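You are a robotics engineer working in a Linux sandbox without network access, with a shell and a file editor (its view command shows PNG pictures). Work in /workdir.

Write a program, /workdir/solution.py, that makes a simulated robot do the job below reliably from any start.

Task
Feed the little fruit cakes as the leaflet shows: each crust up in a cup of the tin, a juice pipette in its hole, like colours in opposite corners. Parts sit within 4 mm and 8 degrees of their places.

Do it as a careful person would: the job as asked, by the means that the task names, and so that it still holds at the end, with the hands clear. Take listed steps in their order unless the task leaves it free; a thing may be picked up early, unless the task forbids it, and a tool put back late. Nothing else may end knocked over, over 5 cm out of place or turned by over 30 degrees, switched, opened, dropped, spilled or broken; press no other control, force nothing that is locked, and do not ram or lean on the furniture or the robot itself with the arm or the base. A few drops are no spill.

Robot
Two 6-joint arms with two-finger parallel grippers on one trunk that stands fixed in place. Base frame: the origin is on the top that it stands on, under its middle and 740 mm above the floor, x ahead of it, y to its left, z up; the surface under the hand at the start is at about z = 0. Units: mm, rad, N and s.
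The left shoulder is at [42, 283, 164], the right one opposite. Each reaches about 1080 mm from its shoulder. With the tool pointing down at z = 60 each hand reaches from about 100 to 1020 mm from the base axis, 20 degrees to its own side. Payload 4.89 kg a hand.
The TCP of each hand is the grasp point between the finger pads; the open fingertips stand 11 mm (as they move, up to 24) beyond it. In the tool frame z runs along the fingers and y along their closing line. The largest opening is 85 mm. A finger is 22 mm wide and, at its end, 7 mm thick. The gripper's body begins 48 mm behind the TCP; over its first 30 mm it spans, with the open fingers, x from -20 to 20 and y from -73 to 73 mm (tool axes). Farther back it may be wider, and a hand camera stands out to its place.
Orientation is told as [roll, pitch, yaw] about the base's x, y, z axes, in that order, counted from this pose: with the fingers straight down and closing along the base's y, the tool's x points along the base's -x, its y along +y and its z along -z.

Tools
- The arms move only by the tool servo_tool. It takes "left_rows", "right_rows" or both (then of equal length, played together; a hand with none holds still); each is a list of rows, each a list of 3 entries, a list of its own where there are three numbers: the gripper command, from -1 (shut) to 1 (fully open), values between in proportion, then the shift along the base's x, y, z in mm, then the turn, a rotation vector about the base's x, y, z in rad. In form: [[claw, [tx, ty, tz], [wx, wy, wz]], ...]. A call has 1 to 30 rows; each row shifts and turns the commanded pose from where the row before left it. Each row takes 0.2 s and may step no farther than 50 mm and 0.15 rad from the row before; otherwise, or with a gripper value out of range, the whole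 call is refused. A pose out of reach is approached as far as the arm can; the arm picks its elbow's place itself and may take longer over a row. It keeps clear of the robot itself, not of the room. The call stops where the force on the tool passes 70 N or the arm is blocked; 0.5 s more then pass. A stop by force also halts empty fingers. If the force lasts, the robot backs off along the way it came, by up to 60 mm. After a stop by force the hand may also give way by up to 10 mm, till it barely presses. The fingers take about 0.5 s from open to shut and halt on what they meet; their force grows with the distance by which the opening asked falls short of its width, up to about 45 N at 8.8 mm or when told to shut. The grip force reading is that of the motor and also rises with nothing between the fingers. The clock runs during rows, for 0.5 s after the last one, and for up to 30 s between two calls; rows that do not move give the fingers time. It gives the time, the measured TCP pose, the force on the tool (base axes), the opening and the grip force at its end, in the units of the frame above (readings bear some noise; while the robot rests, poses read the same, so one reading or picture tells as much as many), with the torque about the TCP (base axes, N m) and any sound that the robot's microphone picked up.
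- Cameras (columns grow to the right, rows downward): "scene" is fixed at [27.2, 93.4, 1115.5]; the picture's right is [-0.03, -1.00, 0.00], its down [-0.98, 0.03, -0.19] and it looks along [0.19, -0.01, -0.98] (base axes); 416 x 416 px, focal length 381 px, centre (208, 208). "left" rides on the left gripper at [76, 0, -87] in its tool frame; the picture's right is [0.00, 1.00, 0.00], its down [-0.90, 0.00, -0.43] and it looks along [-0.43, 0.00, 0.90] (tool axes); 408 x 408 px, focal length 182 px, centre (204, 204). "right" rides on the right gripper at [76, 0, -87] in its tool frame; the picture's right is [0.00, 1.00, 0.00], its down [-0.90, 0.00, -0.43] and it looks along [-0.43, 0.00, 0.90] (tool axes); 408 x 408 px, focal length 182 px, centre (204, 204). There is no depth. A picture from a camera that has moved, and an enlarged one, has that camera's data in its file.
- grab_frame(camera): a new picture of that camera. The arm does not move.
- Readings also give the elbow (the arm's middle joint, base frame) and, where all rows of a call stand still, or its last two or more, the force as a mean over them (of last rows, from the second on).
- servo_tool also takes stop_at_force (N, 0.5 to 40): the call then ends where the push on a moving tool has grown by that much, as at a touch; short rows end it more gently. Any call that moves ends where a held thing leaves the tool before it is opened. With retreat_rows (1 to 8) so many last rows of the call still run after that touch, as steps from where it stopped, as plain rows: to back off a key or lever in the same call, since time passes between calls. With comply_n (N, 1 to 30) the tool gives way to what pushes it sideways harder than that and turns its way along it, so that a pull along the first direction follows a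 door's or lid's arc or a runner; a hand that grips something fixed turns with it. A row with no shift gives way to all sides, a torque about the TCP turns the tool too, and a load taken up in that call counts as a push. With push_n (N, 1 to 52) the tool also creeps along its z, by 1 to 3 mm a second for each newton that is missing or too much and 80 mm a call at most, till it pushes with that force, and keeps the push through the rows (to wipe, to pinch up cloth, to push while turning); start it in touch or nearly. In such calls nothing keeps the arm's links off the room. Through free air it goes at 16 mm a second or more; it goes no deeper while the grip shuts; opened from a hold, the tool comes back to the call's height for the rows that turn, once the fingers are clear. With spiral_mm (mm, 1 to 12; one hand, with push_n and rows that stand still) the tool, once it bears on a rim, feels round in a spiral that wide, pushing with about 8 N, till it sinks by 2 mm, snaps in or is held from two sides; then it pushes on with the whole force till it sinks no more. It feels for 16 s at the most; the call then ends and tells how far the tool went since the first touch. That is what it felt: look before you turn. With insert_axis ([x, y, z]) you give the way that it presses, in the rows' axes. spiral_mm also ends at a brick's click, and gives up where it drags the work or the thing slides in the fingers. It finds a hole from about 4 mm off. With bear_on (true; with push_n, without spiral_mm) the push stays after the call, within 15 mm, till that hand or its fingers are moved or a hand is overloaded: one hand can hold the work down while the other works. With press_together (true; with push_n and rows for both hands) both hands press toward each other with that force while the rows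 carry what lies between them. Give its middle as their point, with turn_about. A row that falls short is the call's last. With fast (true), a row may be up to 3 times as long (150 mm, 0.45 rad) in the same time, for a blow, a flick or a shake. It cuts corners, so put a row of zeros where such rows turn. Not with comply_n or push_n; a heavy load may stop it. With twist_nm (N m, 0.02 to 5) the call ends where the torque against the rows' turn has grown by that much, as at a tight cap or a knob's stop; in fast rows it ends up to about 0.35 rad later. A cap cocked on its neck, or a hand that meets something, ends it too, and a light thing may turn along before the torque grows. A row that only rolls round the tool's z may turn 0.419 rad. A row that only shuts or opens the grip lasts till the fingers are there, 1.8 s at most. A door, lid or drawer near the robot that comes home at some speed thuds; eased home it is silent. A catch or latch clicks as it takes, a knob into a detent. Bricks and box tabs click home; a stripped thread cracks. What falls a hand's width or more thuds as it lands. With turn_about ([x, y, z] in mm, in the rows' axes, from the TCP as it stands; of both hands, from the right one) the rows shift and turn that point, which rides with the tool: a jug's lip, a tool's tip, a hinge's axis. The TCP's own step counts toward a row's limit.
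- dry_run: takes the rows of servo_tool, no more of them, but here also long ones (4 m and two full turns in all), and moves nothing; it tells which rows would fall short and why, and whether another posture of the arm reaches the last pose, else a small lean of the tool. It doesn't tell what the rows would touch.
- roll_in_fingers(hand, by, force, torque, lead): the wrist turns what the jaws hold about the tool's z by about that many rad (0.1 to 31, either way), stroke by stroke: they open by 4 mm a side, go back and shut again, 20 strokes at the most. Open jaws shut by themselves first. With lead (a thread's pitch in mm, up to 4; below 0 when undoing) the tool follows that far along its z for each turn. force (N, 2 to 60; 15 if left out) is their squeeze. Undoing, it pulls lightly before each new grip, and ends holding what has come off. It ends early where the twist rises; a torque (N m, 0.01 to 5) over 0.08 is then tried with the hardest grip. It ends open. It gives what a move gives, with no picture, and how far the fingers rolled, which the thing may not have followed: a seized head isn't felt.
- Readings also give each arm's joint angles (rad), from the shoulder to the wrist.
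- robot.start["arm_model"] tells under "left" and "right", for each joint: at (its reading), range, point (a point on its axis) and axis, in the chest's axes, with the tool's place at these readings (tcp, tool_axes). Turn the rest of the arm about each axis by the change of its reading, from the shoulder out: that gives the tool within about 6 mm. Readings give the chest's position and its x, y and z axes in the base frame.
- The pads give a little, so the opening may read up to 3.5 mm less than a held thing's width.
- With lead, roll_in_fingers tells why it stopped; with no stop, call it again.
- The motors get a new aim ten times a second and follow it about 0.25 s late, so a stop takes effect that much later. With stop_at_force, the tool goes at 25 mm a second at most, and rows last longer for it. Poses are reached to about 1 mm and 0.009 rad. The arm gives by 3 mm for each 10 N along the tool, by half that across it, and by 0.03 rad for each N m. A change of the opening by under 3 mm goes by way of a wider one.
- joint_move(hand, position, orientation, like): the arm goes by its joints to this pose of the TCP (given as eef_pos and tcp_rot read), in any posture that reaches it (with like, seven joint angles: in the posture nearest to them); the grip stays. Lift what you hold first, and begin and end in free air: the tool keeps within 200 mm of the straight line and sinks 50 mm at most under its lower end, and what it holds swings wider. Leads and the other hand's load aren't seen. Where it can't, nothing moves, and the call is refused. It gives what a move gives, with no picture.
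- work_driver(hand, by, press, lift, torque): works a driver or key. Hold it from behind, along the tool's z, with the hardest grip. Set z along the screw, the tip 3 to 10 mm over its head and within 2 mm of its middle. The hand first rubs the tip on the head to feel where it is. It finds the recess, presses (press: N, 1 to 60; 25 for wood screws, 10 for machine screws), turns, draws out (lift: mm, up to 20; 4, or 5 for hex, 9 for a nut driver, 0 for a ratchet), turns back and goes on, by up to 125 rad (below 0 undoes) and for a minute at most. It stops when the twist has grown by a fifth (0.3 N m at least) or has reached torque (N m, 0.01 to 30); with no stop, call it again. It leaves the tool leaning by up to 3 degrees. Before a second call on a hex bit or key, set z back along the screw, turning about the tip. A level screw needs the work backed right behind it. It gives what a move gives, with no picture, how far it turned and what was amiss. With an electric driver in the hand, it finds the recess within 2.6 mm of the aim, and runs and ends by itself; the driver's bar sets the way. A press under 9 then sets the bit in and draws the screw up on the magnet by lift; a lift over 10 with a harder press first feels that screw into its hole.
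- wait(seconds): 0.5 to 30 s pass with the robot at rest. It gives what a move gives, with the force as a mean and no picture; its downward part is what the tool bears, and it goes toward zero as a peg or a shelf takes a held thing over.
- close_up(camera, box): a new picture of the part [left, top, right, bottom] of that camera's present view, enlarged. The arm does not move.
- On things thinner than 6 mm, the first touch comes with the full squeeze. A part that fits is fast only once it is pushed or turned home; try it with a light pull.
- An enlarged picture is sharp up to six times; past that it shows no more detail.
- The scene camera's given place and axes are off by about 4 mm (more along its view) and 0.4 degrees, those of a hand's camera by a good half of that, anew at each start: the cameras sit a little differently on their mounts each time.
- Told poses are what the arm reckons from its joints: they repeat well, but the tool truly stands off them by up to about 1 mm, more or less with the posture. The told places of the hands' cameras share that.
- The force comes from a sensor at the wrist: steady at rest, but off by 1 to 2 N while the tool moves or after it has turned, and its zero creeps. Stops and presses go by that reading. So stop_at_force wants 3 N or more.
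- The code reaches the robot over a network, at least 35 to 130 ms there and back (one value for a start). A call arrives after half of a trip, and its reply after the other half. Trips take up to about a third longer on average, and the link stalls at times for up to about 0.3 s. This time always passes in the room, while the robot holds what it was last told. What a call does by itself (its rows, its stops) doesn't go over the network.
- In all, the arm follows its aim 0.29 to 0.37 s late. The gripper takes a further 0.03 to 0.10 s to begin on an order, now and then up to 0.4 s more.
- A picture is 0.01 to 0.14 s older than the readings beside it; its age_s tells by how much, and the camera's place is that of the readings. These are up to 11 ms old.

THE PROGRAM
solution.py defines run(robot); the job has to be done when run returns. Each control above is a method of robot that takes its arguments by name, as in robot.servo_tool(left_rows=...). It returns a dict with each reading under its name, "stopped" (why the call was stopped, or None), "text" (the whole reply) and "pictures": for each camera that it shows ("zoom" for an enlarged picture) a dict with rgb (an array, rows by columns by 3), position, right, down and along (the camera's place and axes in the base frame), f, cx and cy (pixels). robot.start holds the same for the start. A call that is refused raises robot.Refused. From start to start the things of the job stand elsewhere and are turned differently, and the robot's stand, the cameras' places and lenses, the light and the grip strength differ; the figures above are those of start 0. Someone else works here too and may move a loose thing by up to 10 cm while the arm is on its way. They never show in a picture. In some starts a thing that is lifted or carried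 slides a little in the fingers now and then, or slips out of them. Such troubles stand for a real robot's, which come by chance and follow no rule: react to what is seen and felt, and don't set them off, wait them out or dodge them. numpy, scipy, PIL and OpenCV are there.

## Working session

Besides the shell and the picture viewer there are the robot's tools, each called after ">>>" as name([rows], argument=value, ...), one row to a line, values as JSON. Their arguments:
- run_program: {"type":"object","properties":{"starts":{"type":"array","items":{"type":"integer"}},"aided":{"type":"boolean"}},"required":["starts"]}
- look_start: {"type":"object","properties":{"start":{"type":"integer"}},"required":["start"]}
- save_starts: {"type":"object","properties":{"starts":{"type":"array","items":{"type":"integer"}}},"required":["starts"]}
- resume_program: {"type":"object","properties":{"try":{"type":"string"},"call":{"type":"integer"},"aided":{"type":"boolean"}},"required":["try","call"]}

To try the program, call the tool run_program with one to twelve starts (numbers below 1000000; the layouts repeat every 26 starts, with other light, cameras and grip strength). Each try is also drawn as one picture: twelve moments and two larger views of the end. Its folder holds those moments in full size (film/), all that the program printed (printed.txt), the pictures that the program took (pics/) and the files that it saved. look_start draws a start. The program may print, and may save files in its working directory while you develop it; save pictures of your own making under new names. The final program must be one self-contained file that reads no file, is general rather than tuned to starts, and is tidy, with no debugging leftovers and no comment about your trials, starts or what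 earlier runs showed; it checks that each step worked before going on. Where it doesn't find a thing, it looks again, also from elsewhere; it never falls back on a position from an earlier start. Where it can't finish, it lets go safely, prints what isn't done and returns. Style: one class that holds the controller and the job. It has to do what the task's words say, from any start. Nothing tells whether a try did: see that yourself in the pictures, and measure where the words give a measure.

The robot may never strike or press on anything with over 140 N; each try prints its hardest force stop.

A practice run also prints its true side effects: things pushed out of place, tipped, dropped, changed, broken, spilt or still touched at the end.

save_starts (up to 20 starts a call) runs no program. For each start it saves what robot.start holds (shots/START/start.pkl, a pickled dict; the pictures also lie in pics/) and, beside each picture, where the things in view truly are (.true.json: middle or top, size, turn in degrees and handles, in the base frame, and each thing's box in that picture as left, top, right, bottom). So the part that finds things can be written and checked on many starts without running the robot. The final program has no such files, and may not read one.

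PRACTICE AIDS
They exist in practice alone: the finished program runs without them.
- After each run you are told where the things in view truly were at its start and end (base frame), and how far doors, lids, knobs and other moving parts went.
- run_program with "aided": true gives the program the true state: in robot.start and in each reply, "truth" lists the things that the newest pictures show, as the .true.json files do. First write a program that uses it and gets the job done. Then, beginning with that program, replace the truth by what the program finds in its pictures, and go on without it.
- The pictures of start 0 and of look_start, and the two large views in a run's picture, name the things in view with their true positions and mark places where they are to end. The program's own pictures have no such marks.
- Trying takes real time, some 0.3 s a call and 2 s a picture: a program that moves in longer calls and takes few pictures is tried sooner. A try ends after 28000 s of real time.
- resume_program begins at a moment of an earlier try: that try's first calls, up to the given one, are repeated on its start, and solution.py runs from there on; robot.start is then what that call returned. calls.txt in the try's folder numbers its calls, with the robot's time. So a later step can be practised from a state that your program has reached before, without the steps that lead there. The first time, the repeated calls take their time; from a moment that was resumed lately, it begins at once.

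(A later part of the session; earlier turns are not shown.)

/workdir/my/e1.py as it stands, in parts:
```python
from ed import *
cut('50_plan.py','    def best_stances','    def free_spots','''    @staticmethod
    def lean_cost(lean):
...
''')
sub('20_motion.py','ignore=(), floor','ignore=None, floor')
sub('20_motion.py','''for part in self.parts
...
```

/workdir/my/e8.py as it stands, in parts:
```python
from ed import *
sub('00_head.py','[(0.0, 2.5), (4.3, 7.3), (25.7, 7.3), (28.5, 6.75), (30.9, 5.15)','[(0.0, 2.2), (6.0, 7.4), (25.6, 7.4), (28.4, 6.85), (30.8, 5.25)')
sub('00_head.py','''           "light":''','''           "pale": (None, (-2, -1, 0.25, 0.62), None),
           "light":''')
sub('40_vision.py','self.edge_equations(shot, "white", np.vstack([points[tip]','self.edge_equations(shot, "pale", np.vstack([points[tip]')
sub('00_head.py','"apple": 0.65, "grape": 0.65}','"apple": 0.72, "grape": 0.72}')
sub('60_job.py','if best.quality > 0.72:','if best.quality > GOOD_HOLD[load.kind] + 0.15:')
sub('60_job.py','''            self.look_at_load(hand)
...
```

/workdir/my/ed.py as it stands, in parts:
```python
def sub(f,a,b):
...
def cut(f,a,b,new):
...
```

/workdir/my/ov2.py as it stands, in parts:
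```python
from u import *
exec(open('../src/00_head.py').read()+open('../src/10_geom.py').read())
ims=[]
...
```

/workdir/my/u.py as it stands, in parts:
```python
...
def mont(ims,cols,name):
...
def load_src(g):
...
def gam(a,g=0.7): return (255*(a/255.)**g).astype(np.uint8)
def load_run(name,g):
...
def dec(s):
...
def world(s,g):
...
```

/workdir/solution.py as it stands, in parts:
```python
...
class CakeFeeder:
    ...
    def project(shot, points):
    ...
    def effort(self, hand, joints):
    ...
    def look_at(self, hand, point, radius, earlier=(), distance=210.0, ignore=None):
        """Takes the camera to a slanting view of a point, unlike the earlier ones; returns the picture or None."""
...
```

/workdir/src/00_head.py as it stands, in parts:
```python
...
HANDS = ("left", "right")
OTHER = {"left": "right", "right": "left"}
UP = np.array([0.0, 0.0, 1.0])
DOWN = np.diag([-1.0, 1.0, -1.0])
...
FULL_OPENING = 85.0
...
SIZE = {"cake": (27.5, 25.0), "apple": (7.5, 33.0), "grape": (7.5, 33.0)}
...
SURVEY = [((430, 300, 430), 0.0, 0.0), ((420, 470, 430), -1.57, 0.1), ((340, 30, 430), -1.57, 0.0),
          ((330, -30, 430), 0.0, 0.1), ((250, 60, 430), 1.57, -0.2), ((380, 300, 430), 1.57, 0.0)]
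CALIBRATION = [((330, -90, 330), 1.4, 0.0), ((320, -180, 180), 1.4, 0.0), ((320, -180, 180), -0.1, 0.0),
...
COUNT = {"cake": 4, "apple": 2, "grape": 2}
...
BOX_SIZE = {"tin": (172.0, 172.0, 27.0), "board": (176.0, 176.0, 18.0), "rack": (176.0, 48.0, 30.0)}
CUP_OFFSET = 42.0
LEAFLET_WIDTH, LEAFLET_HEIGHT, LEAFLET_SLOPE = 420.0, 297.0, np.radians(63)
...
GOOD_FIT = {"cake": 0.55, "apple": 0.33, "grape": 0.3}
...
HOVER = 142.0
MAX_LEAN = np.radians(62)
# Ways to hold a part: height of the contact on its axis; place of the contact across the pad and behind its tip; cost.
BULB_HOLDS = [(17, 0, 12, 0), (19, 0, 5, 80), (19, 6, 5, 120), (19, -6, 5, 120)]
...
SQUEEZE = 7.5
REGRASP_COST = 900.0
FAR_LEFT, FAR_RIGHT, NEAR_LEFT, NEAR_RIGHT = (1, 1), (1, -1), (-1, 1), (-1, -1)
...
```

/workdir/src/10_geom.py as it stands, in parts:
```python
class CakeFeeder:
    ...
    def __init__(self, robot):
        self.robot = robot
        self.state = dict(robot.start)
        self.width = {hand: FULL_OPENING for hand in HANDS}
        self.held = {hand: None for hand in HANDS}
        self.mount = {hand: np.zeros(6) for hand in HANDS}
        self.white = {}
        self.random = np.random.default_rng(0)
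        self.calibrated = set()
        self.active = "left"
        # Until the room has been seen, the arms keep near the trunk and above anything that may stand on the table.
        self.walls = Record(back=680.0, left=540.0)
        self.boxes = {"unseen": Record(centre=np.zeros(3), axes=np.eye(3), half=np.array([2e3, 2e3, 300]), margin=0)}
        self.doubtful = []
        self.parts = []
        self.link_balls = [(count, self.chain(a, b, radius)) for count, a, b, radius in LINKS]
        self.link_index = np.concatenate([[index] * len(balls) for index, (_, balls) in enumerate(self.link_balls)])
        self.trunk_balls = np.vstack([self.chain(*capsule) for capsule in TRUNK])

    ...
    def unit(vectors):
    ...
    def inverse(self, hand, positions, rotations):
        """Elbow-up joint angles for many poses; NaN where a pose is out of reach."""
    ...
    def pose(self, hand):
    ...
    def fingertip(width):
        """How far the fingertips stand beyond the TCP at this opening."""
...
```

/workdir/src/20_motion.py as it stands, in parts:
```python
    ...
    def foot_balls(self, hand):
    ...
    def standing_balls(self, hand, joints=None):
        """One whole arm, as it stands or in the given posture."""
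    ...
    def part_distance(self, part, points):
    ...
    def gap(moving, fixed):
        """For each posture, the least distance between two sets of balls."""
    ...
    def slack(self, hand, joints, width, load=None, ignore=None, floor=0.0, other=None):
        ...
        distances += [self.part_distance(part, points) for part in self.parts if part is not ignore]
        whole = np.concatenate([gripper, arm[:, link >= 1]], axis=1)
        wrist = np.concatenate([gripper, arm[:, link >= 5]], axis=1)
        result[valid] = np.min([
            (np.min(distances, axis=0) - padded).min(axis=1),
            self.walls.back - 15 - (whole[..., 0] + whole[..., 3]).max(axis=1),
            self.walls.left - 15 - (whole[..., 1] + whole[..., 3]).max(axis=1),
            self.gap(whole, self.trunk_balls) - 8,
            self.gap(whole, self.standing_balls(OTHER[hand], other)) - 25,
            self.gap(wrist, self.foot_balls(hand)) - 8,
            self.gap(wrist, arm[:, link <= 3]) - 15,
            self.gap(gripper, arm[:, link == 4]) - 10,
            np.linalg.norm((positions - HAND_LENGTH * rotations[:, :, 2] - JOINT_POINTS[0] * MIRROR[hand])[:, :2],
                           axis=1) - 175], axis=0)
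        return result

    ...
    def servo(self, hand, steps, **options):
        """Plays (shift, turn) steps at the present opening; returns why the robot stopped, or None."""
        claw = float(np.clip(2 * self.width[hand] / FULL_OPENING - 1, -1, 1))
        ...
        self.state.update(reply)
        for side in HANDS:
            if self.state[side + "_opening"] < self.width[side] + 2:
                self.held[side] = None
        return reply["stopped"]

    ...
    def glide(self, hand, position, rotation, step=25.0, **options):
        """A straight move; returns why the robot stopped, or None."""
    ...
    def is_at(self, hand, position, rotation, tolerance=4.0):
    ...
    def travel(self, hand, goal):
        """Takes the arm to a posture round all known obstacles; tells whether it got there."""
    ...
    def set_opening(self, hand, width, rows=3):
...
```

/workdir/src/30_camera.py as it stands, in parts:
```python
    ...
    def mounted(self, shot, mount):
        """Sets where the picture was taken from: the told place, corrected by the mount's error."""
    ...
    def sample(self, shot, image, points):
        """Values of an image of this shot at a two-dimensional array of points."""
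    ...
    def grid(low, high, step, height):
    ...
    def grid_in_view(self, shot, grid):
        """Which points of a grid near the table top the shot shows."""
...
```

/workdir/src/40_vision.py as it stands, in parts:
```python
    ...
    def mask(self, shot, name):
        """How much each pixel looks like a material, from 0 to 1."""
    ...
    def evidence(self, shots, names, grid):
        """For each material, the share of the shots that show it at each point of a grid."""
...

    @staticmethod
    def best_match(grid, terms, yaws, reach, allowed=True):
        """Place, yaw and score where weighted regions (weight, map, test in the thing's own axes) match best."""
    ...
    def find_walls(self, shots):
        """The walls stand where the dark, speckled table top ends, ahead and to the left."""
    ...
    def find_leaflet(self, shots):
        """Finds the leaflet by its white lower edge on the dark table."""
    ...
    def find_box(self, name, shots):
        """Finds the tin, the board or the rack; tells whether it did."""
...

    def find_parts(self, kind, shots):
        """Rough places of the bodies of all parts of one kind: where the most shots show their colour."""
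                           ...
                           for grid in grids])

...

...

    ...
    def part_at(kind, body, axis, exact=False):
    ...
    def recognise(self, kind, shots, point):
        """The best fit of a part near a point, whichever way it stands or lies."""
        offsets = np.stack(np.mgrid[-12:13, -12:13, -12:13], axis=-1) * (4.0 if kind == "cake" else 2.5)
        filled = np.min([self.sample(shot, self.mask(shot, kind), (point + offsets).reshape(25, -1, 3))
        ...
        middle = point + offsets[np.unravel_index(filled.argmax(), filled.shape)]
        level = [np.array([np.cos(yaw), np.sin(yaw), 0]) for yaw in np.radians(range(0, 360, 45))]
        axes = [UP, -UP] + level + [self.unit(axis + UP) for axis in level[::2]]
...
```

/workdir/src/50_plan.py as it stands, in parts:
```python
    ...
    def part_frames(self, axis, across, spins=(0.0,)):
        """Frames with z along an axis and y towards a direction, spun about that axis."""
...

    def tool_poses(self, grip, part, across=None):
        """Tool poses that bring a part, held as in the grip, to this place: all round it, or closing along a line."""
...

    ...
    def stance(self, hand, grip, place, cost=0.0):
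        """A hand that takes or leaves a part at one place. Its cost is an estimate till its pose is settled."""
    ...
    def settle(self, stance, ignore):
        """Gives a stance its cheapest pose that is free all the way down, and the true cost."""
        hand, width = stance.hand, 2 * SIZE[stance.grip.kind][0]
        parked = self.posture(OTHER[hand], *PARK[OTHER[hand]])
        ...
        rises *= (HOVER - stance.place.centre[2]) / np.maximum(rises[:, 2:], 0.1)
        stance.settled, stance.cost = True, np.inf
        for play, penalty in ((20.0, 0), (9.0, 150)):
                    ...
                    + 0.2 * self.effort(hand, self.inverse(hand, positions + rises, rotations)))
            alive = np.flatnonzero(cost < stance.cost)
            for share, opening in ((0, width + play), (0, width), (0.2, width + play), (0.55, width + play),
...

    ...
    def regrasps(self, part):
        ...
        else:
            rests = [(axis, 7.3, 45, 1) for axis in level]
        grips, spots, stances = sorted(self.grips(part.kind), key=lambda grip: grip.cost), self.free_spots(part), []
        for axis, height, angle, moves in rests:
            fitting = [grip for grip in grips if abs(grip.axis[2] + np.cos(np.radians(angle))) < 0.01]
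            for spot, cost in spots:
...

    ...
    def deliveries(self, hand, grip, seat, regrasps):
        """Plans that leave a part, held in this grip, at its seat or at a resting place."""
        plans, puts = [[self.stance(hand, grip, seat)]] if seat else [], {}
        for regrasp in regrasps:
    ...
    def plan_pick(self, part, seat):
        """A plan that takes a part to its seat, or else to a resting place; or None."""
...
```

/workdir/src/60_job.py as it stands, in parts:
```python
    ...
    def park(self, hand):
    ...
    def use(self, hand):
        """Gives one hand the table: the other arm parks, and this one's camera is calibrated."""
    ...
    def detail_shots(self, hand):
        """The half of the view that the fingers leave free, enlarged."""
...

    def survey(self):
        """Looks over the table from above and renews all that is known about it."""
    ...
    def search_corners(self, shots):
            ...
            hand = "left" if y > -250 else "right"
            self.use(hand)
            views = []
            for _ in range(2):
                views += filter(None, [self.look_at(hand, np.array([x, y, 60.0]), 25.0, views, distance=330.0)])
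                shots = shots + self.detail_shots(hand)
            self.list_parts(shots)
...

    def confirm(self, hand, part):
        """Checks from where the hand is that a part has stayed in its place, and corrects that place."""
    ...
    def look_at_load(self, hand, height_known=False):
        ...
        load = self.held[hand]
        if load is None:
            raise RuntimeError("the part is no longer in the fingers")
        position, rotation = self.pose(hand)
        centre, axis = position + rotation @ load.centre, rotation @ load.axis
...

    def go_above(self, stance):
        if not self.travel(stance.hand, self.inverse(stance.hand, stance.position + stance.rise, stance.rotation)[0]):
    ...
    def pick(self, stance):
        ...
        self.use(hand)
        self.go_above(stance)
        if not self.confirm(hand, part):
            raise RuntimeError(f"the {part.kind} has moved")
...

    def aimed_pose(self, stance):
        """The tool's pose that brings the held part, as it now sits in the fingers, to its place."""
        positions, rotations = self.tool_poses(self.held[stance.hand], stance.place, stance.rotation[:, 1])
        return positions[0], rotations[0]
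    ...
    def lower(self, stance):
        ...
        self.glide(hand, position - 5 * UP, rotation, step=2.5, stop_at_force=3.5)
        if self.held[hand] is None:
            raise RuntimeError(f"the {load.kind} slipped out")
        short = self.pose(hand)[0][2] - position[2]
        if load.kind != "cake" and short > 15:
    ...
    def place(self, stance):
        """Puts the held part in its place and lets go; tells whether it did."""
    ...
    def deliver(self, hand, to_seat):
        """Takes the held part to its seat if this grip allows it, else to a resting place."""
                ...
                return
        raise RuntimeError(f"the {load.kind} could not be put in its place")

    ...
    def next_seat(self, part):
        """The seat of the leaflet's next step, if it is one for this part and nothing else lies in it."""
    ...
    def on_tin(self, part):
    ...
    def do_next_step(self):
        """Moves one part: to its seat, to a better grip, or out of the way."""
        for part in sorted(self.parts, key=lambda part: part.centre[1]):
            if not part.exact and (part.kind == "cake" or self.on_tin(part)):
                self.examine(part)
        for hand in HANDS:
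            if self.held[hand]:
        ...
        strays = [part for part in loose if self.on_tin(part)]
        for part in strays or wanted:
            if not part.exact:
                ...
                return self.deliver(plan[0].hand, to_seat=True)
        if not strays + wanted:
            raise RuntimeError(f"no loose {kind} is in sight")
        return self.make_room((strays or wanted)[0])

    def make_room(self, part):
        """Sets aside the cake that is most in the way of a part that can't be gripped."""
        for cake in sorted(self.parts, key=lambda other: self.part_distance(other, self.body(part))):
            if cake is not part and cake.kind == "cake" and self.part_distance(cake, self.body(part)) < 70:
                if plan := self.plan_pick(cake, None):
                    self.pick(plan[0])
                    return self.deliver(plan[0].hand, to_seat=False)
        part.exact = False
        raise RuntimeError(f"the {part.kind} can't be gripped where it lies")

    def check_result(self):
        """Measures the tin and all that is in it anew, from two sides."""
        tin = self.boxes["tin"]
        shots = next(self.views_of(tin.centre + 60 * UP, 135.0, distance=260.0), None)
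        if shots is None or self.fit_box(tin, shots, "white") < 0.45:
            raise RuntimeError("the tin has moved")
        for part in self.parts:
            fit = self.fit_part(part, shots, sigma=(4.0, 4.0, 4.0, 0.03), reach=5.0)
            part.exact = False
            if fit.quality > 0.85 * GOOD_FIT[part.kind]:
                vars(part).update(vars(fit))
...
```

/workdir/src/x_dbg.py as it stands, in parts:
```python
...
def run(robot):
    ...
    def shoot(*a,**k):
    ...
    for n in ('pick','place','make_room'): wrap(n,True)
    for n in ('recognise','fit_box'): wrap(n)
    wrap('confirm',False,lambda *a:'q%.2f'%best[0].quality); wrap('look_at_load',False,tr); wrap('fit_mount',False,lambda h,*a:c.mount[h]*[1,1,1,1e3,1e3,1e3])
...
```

```bash
cd /workdir/my; cat > v5.py <<'E'
from u import *
import sys
load_src(globals()); G=globals(); exec(open('../src/x_dbg.py').read())
for a in sys.argv[1:]:
    r,lo=a.split(':'); lo=int(lo)
    S=[s for s in load_run(r,G) if s.n>lo]; c=world(S[24 if lo==0 else 18],G)
    D=[c.mounted(dec(s),c.mount['left']) for s in S[:18] if s.f>300]
    for kind in ('apple','grape'):
        grids=[c.grid((-100,-900),(c.walls.back,c.walls.left),3.0,h) for h in (8,22,36,55,73)]
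        disc=(np.hypot(*np.mgrid[-10:11,-10:11])*3.0<=7).astype(np.float32)
        sc=np.array([cv2.filter2D(c.evidence(D,[kind],g)[0],-1,disc/disc.sum()) for g in grids]); o=[]
        for k in range(5):
            l,i,j=np.unravel_index(sc.argmax(),sc.shape); p=grids[l][i,j]; o.append('%.2f(%d %d %d n%d)'%(sc.max(),*p,sum(c.grid_in_view(s,p[None,None])[0,0] for s in D))); sc[:,np.linalg.norm((grids[0]-p)[...,:2],axis=-1)<25]=0
        print(a,kind[0],*o)
cnt=sum(c.grid_in_view(s,grids[0]).astype(int) for s in D)
im=sum(c.sample(s,s.rgb,grids[0])*c.grid_in_view(s,grids[0])[...,None].astype(float) for s in D)/np.maximum(cnt,1)[...,None]
mont([gam(im)[::-1,::-1],np.dstack([cnt*30]*3).clip(0,255).astype(np.uint8)[::-1,::-1]],2,'/tmp/a.png')
E
python3 v5.py 011_start26:0 011_start29:0 011_start9:0 011_start32:0 011_start36:0 011_start41:0 010_start35:364 010_start35:492 010_start39:0
```

```text
011_start26:0 a 0.92(185 -33 55 n5) 0.84(317 -39 55 n5) 0.54(413 297 55 n7) 0.33(299 462 55 n4) 0.32(179 540 55 n2)
011_start26:0 g 0.65(272 -39 55 n5) 0.63(227 -36 55 n5) 0.22(212 -75 8 n4) 0.21(263 -69 22 n4) 0.06(170 153 36 n5)
011_start29:0 a 0.98(134 -180 22 n1) 0.80(263 -123 55 n3) 0.55(152 -162 73 n1) 0.40(257 -156 8 n3) 0.26(182 318 55 n5)
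011_start29:0 g 0.62(221 -141 55 n2) 0.57(176 -162 36 n1) 0.35(212 -165 8 n2) 0.10(146 201 8 n4) 0.10(2 228 8 n3)
011_start9:0 a 0.92(227 -84 55 n4) 0.92(350 -135 55 n4) 0.56(350 -162 8 n4) 0.38(347 -189 8 n2) 0.36(218 -111 8 n4)
011_start9:0 g 0.74(308 -120 55 n3) 0.74(266 -105 55 n4) 0.40(305 -147 22 n3) 0.39(260 -132 22 n3) 0.29(302 -174 8 n2)
011_start32:0 a 0.95(269 -201 8 n1) 0.85(395 -156 55 n2) 0.49(401 -204 8 n2) 0.46(269 -174 73 n1) 0.31(395 -129 73 n3)
011_start32:0 g 0.75(317 -192 22 n1) 0.69(356 -168 55 n1) 0.38(308 -168 73 n1) 0.32(353 -207 8 n2) 0.25(356 -141 73 n2)
011_start36:0 a 0.82(362 -114 55 n3) 0.80(230 -102 55 n3) 0.50(446 441 55 n4) 0.45(221 -132 8 n3) 0.40(365 -141 8 n3)
011_start36:0 g 0.70(275 -108 55 n4) 0.70(317 -114 55 n3) 0.38(269 -135 22 n3) 0.36(314 -144 22 n3) 0.16(260 -159 8 n3)
011_start41:0 a 0.92(161 -126 36 n2) 0.90(272 -213 8 n1) 0.54(272 -186 73 n1) 0.48(146 -147 8 n2) 0.40(380 381 36 n5)
011_start41:0 g 0.81(233 -186 22 n1) 0.73(200 -150 55 n1) 0.16(242 -162 73 n1) 0.14(185 -171 8 n1) 0.06(209 -126 73 n2)
010_start35:364 a 0.80(350 -132 55 n4) 0.61(344 177 8 n6) 0.50(350 -159 8 n4) 0.40(347 -186 8 n2) 0.14(332 150 73 n6)
010_start35:364 g 0.69(266 -102 55 n4) 0.69(308 -120 55 n3) 0.37(260 -129 22 n3) 0.37(305 -147 22 n3) 0.27(302 -174 8 n2)
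010_start35:492 a 0.86(233 24 8 n5) 0.59(344 177 8 n6) 0.19(248 45 55 n6) 0.13(326 150 73 n5) 0.07(233 -3 73 n4)
010_start35:492 g 0.71(269 -102 55 n4) 0.69(308 -120 55 n3) 0.39(260 -126 22 n3) 0.36(305 -147 22 n3) 0.30(302 -174 8 n2)
010_start39:0 a 0.84(245 -105 36 n5) 0.77(374 -69 55 n4) 0.43(236 -129 8 n3) 0.30(377 -96 8 n4) 0.24(254 -81 73 n5)
010_start39:0 g 0.77(290 -93 55 n4) 0.72(332 -84 55 n5) 0.31(281 -132 8 n3) 0.23(332 -111 8 n5) 0.12(290 -66 73 n4)
```

View /tmp/a.png

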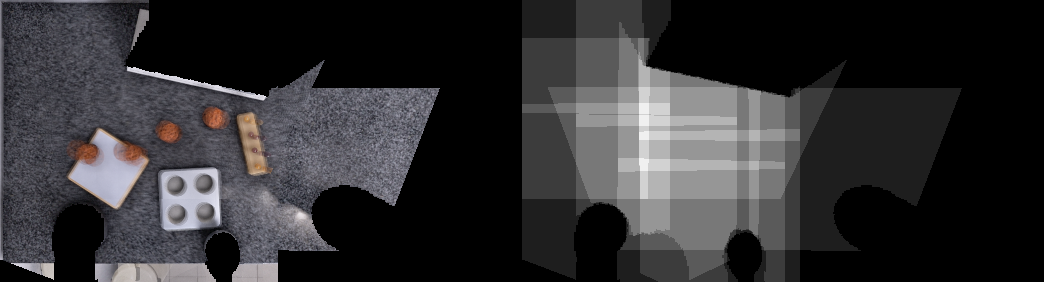

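```bash
cd /workdir/my; cat > e9.py <<'E'
from ed import *
# --- self clearance
sub('20_motion.py','''            self.gap(whole, self.standing_balls(OTHER[hand], other)) - 25,
            self.gap(wrist, self.foot_balls(hand)) - 8,
''','''            0.4 * (self.gap(whole, self.standing_balls(OTHER[hand], other)) - 25),
            0.4 * (self.gap(wrist, arm[:, link <= 1]) - 18),
            self.gap(wrist, self.foot_balls(hand)) - 8,
''')
sub('10_geom.py','        self.doubtful = []\n','        self.failed_postures = {hand: np.zeros((0, 6)) for hand in HANDS}\n')
# --- grips
cut('00_head.py','# Ways to hold a part','REGRASP_COST','''# Ways to hold a part across its diameter: height of the contact on the part's axis, its place across the pad and
# behind the pad's tip, and a cost.
BULB_HOLDS = [(17, 0, 13, 0), (19, 0, 5, 150), (19, 6, 5, 200), (19, -6, 5, 200), (16, 7, 4, 250), (16, -7, 4, 250)]
HOLDS = {"cake": [(15, 0, 10, 0), (2, 0, 13, 0), (15, 5, 7, 80), (15, -5, 7, 80), (2, 5, 6, 150), (2, -5, 6, 150),
                  (-10, 0, 10, 150)], "apple": BULB_HOLDS, "grape": BULB_HOLDS}
SQUEEZE, END_SQUEEZE = 7.5, 5.0
# Play between the open fingers and the part, and its cost.
PLAYS = [(20.0, 0), (9.0, 150), (5.0, 500)]
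''')
sub('00_head.py','UP = np.array([0.0, 0.0, 1.0])','AHEAD, LEFT, UP = np.eye(3)')
sub('00_head.py','''((330, -30, 430), 0.0, 0.1), ((250''','''((330, -230, 430), -0.3, 0.0), ((330, 0, 430), 0.3, 0.1), ((250''')
cut('50_plan.py','    def tool_poses','''    @staticmethod
    def lean_cost''','''    def tool_poses(self, grip, part, like=None):
        """Tool poses that bring a part, held as in the grip, to this place: all round it, or the one like another."""
        if like is None:
            level = np.cross(UP, part.axis) if abs(part.axis[2]) < 0.98 else LEFT
            frames = self.part_frames(part.axis, level, np.radians(range(0, 360, 15)))
        else:
            frames = self.part_frames(part.axis, like @ grip.across)
        rotations = frames @ self.part_frames(grip.axis, grip.across)[0].T
        return part.centre - rotations @ grip.centre, rotations

    def grip(self, kind, axis, width, hold, seats):
        """A way to hold a part, told as its place in the tool frame; not every grip serves to seat it."""
        height, sideways, depth, cost = hold
        return Record(kind=kind, centre=np.array([sideways, 0.0, self.fingertip(width) - depth]) - height * axis,
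                      axis=axis, across=AHEAD if axis[1] else LEFT, squeeze=END_SQUEEZE if axis[1] else SQUEEZE,
                      width=width, seats=seats, cost=cost)

    def grips(self, kind):
        """Grips across the body and, to free a part that lies against something, on the stem or on both ends."""
        (radius, half_length), grips = SIZE[kind], []
        for angle in np.radians(range(-180, 180, 15)):
            axis = np.array([np.sin(angle), 0.0, -np.cos(angle)])
            for height, sideways, depth, cost in HOLDS[kind]:
                # A cake held off its middle tends to turn; a bulb that leans to the camera hides the stem from it.
                cost += 12 * abs(height * axis[0]) if kind == "cake" else 200 * (axis[0] > 0.1)
                grips.append(self.grip(kind, axis, 2 * radius, (height, sideways, depth, cost),
                                       seats=kind == "cake" or axis[0] < 0.3))
            if kind != "cake" and abs(axis[0]) > 0.8:
                grips += [self.grip(kind, axis, 4.0, (height, 0, 4, 400), seats=False) for height in (-15, -27)]
        return grips + [self.grip(kind, axis, 2 * half_length, (0, sideways, 5, 500 + 30 * abs(sideways)), seats=False)
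                        for axis in (LEFT, -LEFT) for sideways in (0, 4, -4, 7, -7)]

''')
sub('50_plan.py','stance.hand, 2 * SIZE[stance.grip.kind][0]','stance.hand, stance.grip.width')
cut('50_plan.py','''        stance.settled, stance.cost = True''','''            alive = np.flatnonzero(cost <''','''        failed = cdist(self.inverse(hand, positions, rotations), self.failed_postures[hand]) < 0.2
        least = (stance.fixed_cost + self.lean_cost(np.arccos(np.clip(-rotations[:, 2, 2], -1, 1)))
                 + 0.2 * self.effort(hand, self.inverse(hand, positions + rises, rotations)) + 1e3 * failed.sum(axis=1))
        least[np.abs(rotations[:, 2, 1]) > MAX_ROLL] = np.inf
        stance.settled, stance.cost = True, np.inf
        for play, penalty in PLAYS:
            play, cost = min(play, FULL_OPENING - width), least + penalty
''')
sub('00_head.py','MAX_LEAN = np.radians(62)','MAX_LEAN, MAX_ROLL = np.radians(62), 0.72')
sub('50_plan.py','''for grip in grips if abs(grip.axis[2] + np.cos(np.radians(angle))) < 0.01]''','''for grip in grips if grip.seats and abs(grip.axis[2] + np.cos(np.radians(angle))) < 0.01]''')
sub('50_plan.py','if seat else [], {}','if seat and grip.seats else [], {}')
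sub('50_plan.py','(axis, 7.3, 45, 1)','(axis, 7.4, 45, 1)')
sub('60_job.py','stance.place, stance.rotation[:, 1])','stance.place, stance.rotation)')
cut('60_job.py','    def go_above','    def aimed_pose','''    def rule_out(self, stance, reason):
        """Gives up a stance, and keeps later plans away from it."""
        posture = self.inverse(stance.hand, stance.position, stance.rotation)
        self.failed_postures[stance.hand] = np.vstack([self.failed_postures[stance.hand], posture])
        raise RuntimeError(reason)

    def go_above(self, stance):
        hand = stance.hand
        self.use(hand)
        if not self.travel(hand, self.inverse(hand, stance.position + stance.rise, stance.rotation)[0]):
            self.rule_out(stance, "no free way was found")
        if "fall short" in self.robot.dry_run(**{hand + "_rows": [[0, (-stance.rise).tolist(), [0, 0, 0]]]})["text"]:
            self.rule_out(stance, "the arm can't reach down there")

    def move(self, hand, position, rotation, **options):
        if self.glide(hand, position, rotation, **options) or not self.is_at(hand, position, rotation):
            raise RuntimeError("the hand fell short of its aim")

    def pick(self, stance):
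        """Takes a part up, and checks that it is in the fingers."""
        hand, part, grip, rotation = stance.hand, stance.place, stance.grip, stance.rotation
        self.go_above(stance)
        if not self.confirm(hand, part):
            raise RuntimeError(f"the {NAMES[part.kind]} has moved")
        position = self.body(part) - rotation @ self.body(grip)
        part.exact = False
        self.width[hand] = stance.opening
        self.move(hand, position + 55 * self.unit(stance.rise), rotation)
        touched = self.glide(hand, position, rotation, step=5.0, stop_at_force=6)
        if not self.is_at(hand, position, rotation, tolerance=3.0):
            self.glide(hand, position + stance.rise, rotation)
            self.rule_out(stance, "the fingers met something on the way down")
        if touched:
            self.glide(hand, self.pose(hand)[0] + 1.5 * UP, rotation)
        if abs(self.set_opening(hand, grip.width - grip.squeeze) + 0.5 - grip.width) > min(0.6 * grip.width, 3.8):
            self.set_opening(hand, stance.opening)
            self.glide(hand, position + stance.rise, rotation)
            self.rule_out(stance, f"the fingers missed the {NAMES[part.kind]}")
        self.parts = [other for other in self.parts if other is not part]
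        self.held[hand] = grip
        self.move(hand, position + stance.rise, rotation, step=18.0)

''')
sub('60_job.py','''        self.use(hand)
        self.go_above(stance)
        if self.held[hand] is None:
            raise RuntimeError(f"the {place.kind} slipped out")
''','''        self.go_above(stance)
''')
sub('60_job.py','''        if self.held[hand] is None:
            raise RuntimeError(f"the {load.kind} slipped out")
''','')
sub('60_job.py','''        if load is None:
            raise RuntimeError("the part is no longer in the fingers")
''','')
sub('60_job.py','the {load.kind} could','the {NAMES[load.kind]} could')
sub('20_motion.py','''        for side in HANDS:
            if self.state[side + "_opening"] < self.width[side] + 2:
                self.held[side] = None
''','''        for side, load in self.held.items():
            if load and self.state[side + "_opening"] < self.width[side] + 1.2:
                self.held[side] = None
                raise RuntimeError(f"the {NAMES[load.kind]} slipped out of the fingers")
''')
sub('00_head.py','COUNT =','NAMES = {"cake": "cake", "apple": "apple pipette", "grape": "grape pipette"}\nCOUNT =')
# --- search
cut('40_vision.py','    def find_parts','''    @staticmethod
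    def body''','''    def find_part(self, kind, shots, mistaken):
        """The rough place of the body of a part not yet listed: where the most shots show its colour; or None."""
        radius, heights, needed = (30.0, (25, 45), 0.3) if kind == "cake" else (7.0, (8, 22, 36, 55, 73), 0.17)
        for shot in shots:
            shot.masks["new"] = self.mask(shot, kind).copy()
            rows, columns = np.indices(shot.rgb.shape[:2])
            for part in self.parts + mistaken:
                (column, row), depth = self.project(shot, self.body(part)), (part.centre - shot.position) @ shot.axes[:, 2]
                size = shot.f * (SIZE[part.kind][0] + 15) / max(depth, 50)
                shot.masks["new"][np.hypot(columns - column, rows - row) < size] *= 0.45 * (part.kind != kind)
        grids = [self.grid(TABLE_CORNER, (self.walls.back, self.walls.left), 3.0, height) for height in heights]
        disc = (np.hypot(*np.mgrid[-10:11, -10:11]) * 3.0 <= radius).astype(np.float32)
        scores = np.array([cv2.filter2D(self.evidence(shots, ["new"], grid)[0], -1, disc / disc.sum())
                           for grid in grids])
        level, i, j = np.unravel_index(scores.argmax(), scores.shape)
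        return grids[level][i, j] if scores.max() > needed else None

''')
sub('00_head.py','CUP_OFFSET =','TABLE_CORNER = (-50.0, -1100.0)\nCUP_OFFSET =')
cut('40_vision.py','''        offsets = np.stack(np.mgrid[-12:13''','''        level = [np.array([np.cos''','''        space = np.array([self.grid(point[:2] - 45, point[:2] + 46, 3.0, height) for height in range(0, 100, 3)])
        filled = np.min([self.sample(shot, self.mask(shot, kind), np.vstack(space)) for shot in shots], axis=0)
        filled = filled.reshape(space.shape[:3]) * (1 - np.linalg.norm((space - point)[..., :2], axis=-1) / 150)
        for other in self.parts:
            if other.exact:
                filled[self.part_distance(other, space) < 2] = 0
        filled = ndimage.gaussian_filter(filled, 4.7 if kind == "cake" else 2.5, mode="constant")
        middle = space[np.unravel_index(filled.argmax(), filled.shape)]
''')
cut('60_job.py','    def survey','    def confirm(','''    def sweep(self, hand):
        """Wide and enlarged pictures of the table, from above this hand's side of it."""
        self.park(OTHER[hand])
        wide, detailed = [], []
        for (x, y, z), yaw, pitch in SURVEY[hand]:
            if self.travel(hand, self.posture(hand, (x, min(y, self.walls.left - 170), z), yaw, pitch)):
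                wide.append(self.shoot(hand))
                detailed += self.detail_shots(hand)
        if len(wide) < 3:
            raise RuntimeError("the table could not be looked over")
        return wide, detailed

    def survey(self):
        """Looks over the table and renews all that is known about it; looks farther while a part is missing."""
        wide, detailed = self.sweep("left")
        self.find_walls(wide)
        self.find_leaflet(wide)
        self.use("left")
        for shot in wide + detailed:
            self.mounted(shot, self.mount["left"])
        found = [name for name in BOX_SIZE if self.find_box(name, wide)]
        if "tin" not in found:
            raise RuntimeError("the tin was not found")
        earlier, self.parts = self.parts, []
        self.take_stock(detailed, earlier)
        if any(map(self.missing, COUNT)):
            self.take_stock(self.sweep("right")[1], earlier)
        ahead, left = self.walls.back - 70, self.walls.left - 70
        for x, y in [self.boxes["tin"].centre[:2], (20, 200), (20, -200), (20, left), (ahead, 250), (ahead, -150)]:
            if any(map(self.missing, COUNT)):
                views = self.views_of(np.array([x, y, 20.0]), 20.0, distance=300.0)
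                self.take_stock([shot for _ in itertools.islice(views, 2) for shot in self.detail_shots(self.active)],
                                earlier)

    def missing(self, kind):
        return COUNT[kind] - sum(part.kind == kind for part in self.parts + list(filter(None, self.held.values())))

    def take_stock(self, shots, earlier):
        """Lists the missing parts that the shots show; one that isn't where it was earlier gets a close look."""
        for kind in COUNT:
            mistaken = []
            while shots and self.missing(kind) and len(mistaken) < 3:
                spot = self.find_part(kind, shots, mistaken)
                if spot is None:
                    break
                part = next((part for part in earlier if part.kind == kind and part.exact
                             and np.linalg.norm((self.body(part) - spot) * [1, 1, 0.3]) < 7),
                            self.part_at(kind, spot, UP))
                (self.parts if part.exact or self.examine(part) else mistaken).append(part)

    def views_of(self, point, radius, ignore=None, distance=210.0):
        """Yields a growing list of views of a ball of space, from up to four sides."""
        shots = []
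        for hand in (self.active, OTHER[self.active]):
            if len(shots) < 2:
                self.use(hand)
                while len(shots) < 4 and (shot := self.look_at(hand, point, radius, shots, distance, ignore)):
                    shots.append(shot)
                    yield shots

    def examine(self, part):
        """Looks closely at a roughly known part to learn its exact pose; tells whether it is there."""
        for shots in itertools.islice(self.views_of(self.body(part), 58.0, part), 1, None):
            fit = self.recognise(part.kind, shots[-2:], self.body(part))
            if fit.quality < 0.1 or any(other.exact and self.part_distance(other, self.body(fit)) < 0
                                        for other in self.parts):
                break
            if fit.quality > GOOD_FIT[part.kind]:
                vars(part).update(vars(fit))
                return True
        return False

''')
sub('60_job.py','''            if not part.exact and (part.kind == "cake" or self.on_tin(part)):
                self.examine(part)
''','''            if not part.exact and not self.examine(part):
                raise RuntimeError(f"no {NAMES[part.kind]} shows where it was put")
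''')
sub('60_job.py','for part in sorted(self.parts, key=lambda part: part.centre[1]):','for part in self.parts:')
cut('60_job.py','''        for part in strays or wanted:''','    def check_result','''        if not strays + wanted:
            raise RuntimeError(f"no loose {NAMES[kind]} is in sight")
        if not any(self.shift(part) for part in strays + wanted):
            self.make_room((strays + wanted)[0])
        return None

    def shift(self, part, to_seat=True):
        """Takes a part to its seat or to a resting place; tells whether there was a way to."""
        plan = self.plan_pick(part, self.next_seat(part) if to_seat else None)
        if plan:
            self.pick(plan[0])
            self.deliver(plan[0].hand, to_seat)
        return bool(plan)

    def make_room(self, part):
        """Sets aside the nearest neighbours of a part, till it can be gripped."""
        for other in sorted(self.parts, key=lambda other: self.part_distance(other, self.body(part))):
            if other is not part and self.part_distance(other, self.body(part)) < 70 and self.shift(other, False):
                if self.shift(part):
                    return
        part.exact = False
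        raise RuntimeError(f"the {NAMES[part.kind]} can't be gripped where it lies")

''')
sub('60_job.py','''next(self.views_of(tin.centre + 60 * UP, 135.0, distance=260.0), None)''','''next(itertools.islice(self.views_of(tin.centre + 60 * UP, 135.0, distance=260.0), 1, None), None)''')
sub('x_dbg.py',"('recognise','fit_box')","('recognise','fit_box','find_part')")
E
python3 e9.py; bash build.sh; python3 -m pyflakes ../solution.py 2>&1 | head; timeout 550 python3 t8.py
```

```text
python3.13: No module named pyflakes
26: c85 L29>59@420,-140/1 (1.9s) | c26 L26>0 (2.0s) | c85 L25>59@291,339/1 (1.6s) | c0 L0>0 (0.6s) | g4 L4>0 (0.2s) | a1 L1>0 (0.2s) | 
29: c26 L37>44 (2.5s) | c0 L0>0 (0.7s) | c0 L45>45 (1.8s) | c1 L13>14 (1.1s) | g11 L11>0 (0.3s) | a1 L1>0 (0.2s) | 
31: c25 L11>14 (1.4s) | c0 L15>14 (0.9s) | c0 L0>0 (0.7s) | c0 L0>0 (1.1s) | a1 L1>0 (0.6s) | a1 L1>0 (0.2s) | 
32: c0 L0>0 (0.7s) | c85 L40>45 (1.5s) | c0 L0>0 (0.8s) | c0 L0>0 (1.2s) | g16 L1>14 (0.2s) | a2 L2>0 (0.3s) | 
36: c179 L0>0@360,-260/-1 (5.8s) | c87 L2>4@360,-260/0 (3.1s) | c0 L0>0 (0.9s) | c0 L0>0 (1.1s) | g6 L6>0 (0.3s) | a1 L1>0 (0.2s) | 
37: c179 L59>36@380,-260/0 (7.3s) | c0 R15>14 (2.8s) | c0 L0>0 (0.8s) | c0 L14>14 (1.6s) | g6 L6>0 (0.3s) | a1 L1>0 (0.2s) | 
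39: c0 L0>0 (1.1s) | c0 L0>0 (0.9s) | c0 L0>0 (0.8s) | c0 L0>0 (0.7s) | g15 L0>14 (0.4s) | a1 L1>0 (0.2s) | 
41: c85 L42>45 (1.8s) | c0 L0>0 (0.5s) | c0 L15>14 (2.2s) | c0 L0>0 (0.8s) | g6 L11>14 (0.5s) | a3 L3>0 (0.4s) | 
42: c0 L0>0 (0.8s) | c0 L0>0 (1.2s) | c0 L0>0 (1.1s) | c0 L0>0 (1.2s) | g3 L3>0 (0.3s) | a1 L1>0 (0.2s) | 
44: c0 L14>14 (1.8s) | c84 L5>4@500,-100/0 (2.3s) | c0 L29>29 (1.9s) | c0 L0>0 (0.7s) | a1 L1>0 (0.2s) | g16 L4>14 (0.6s) | 
45: c0 L0>0 (0.7s) | c0 L15>14 (1.3s) | c0 L0>0 (0.9s) | c0 L0>0 (0.7s) | g18 L16>14 (1.0s) | a1 R1>0 (1.2s) | 
48: c85 L25>59 (0.6s) | c0 L0>0 (1.2s) | c0 L44>45 (2.6s) | c0 L15>14 (1.1s) | g4 L4>0 (0.3s) | a2 L2>0 (0.4s) | 
```

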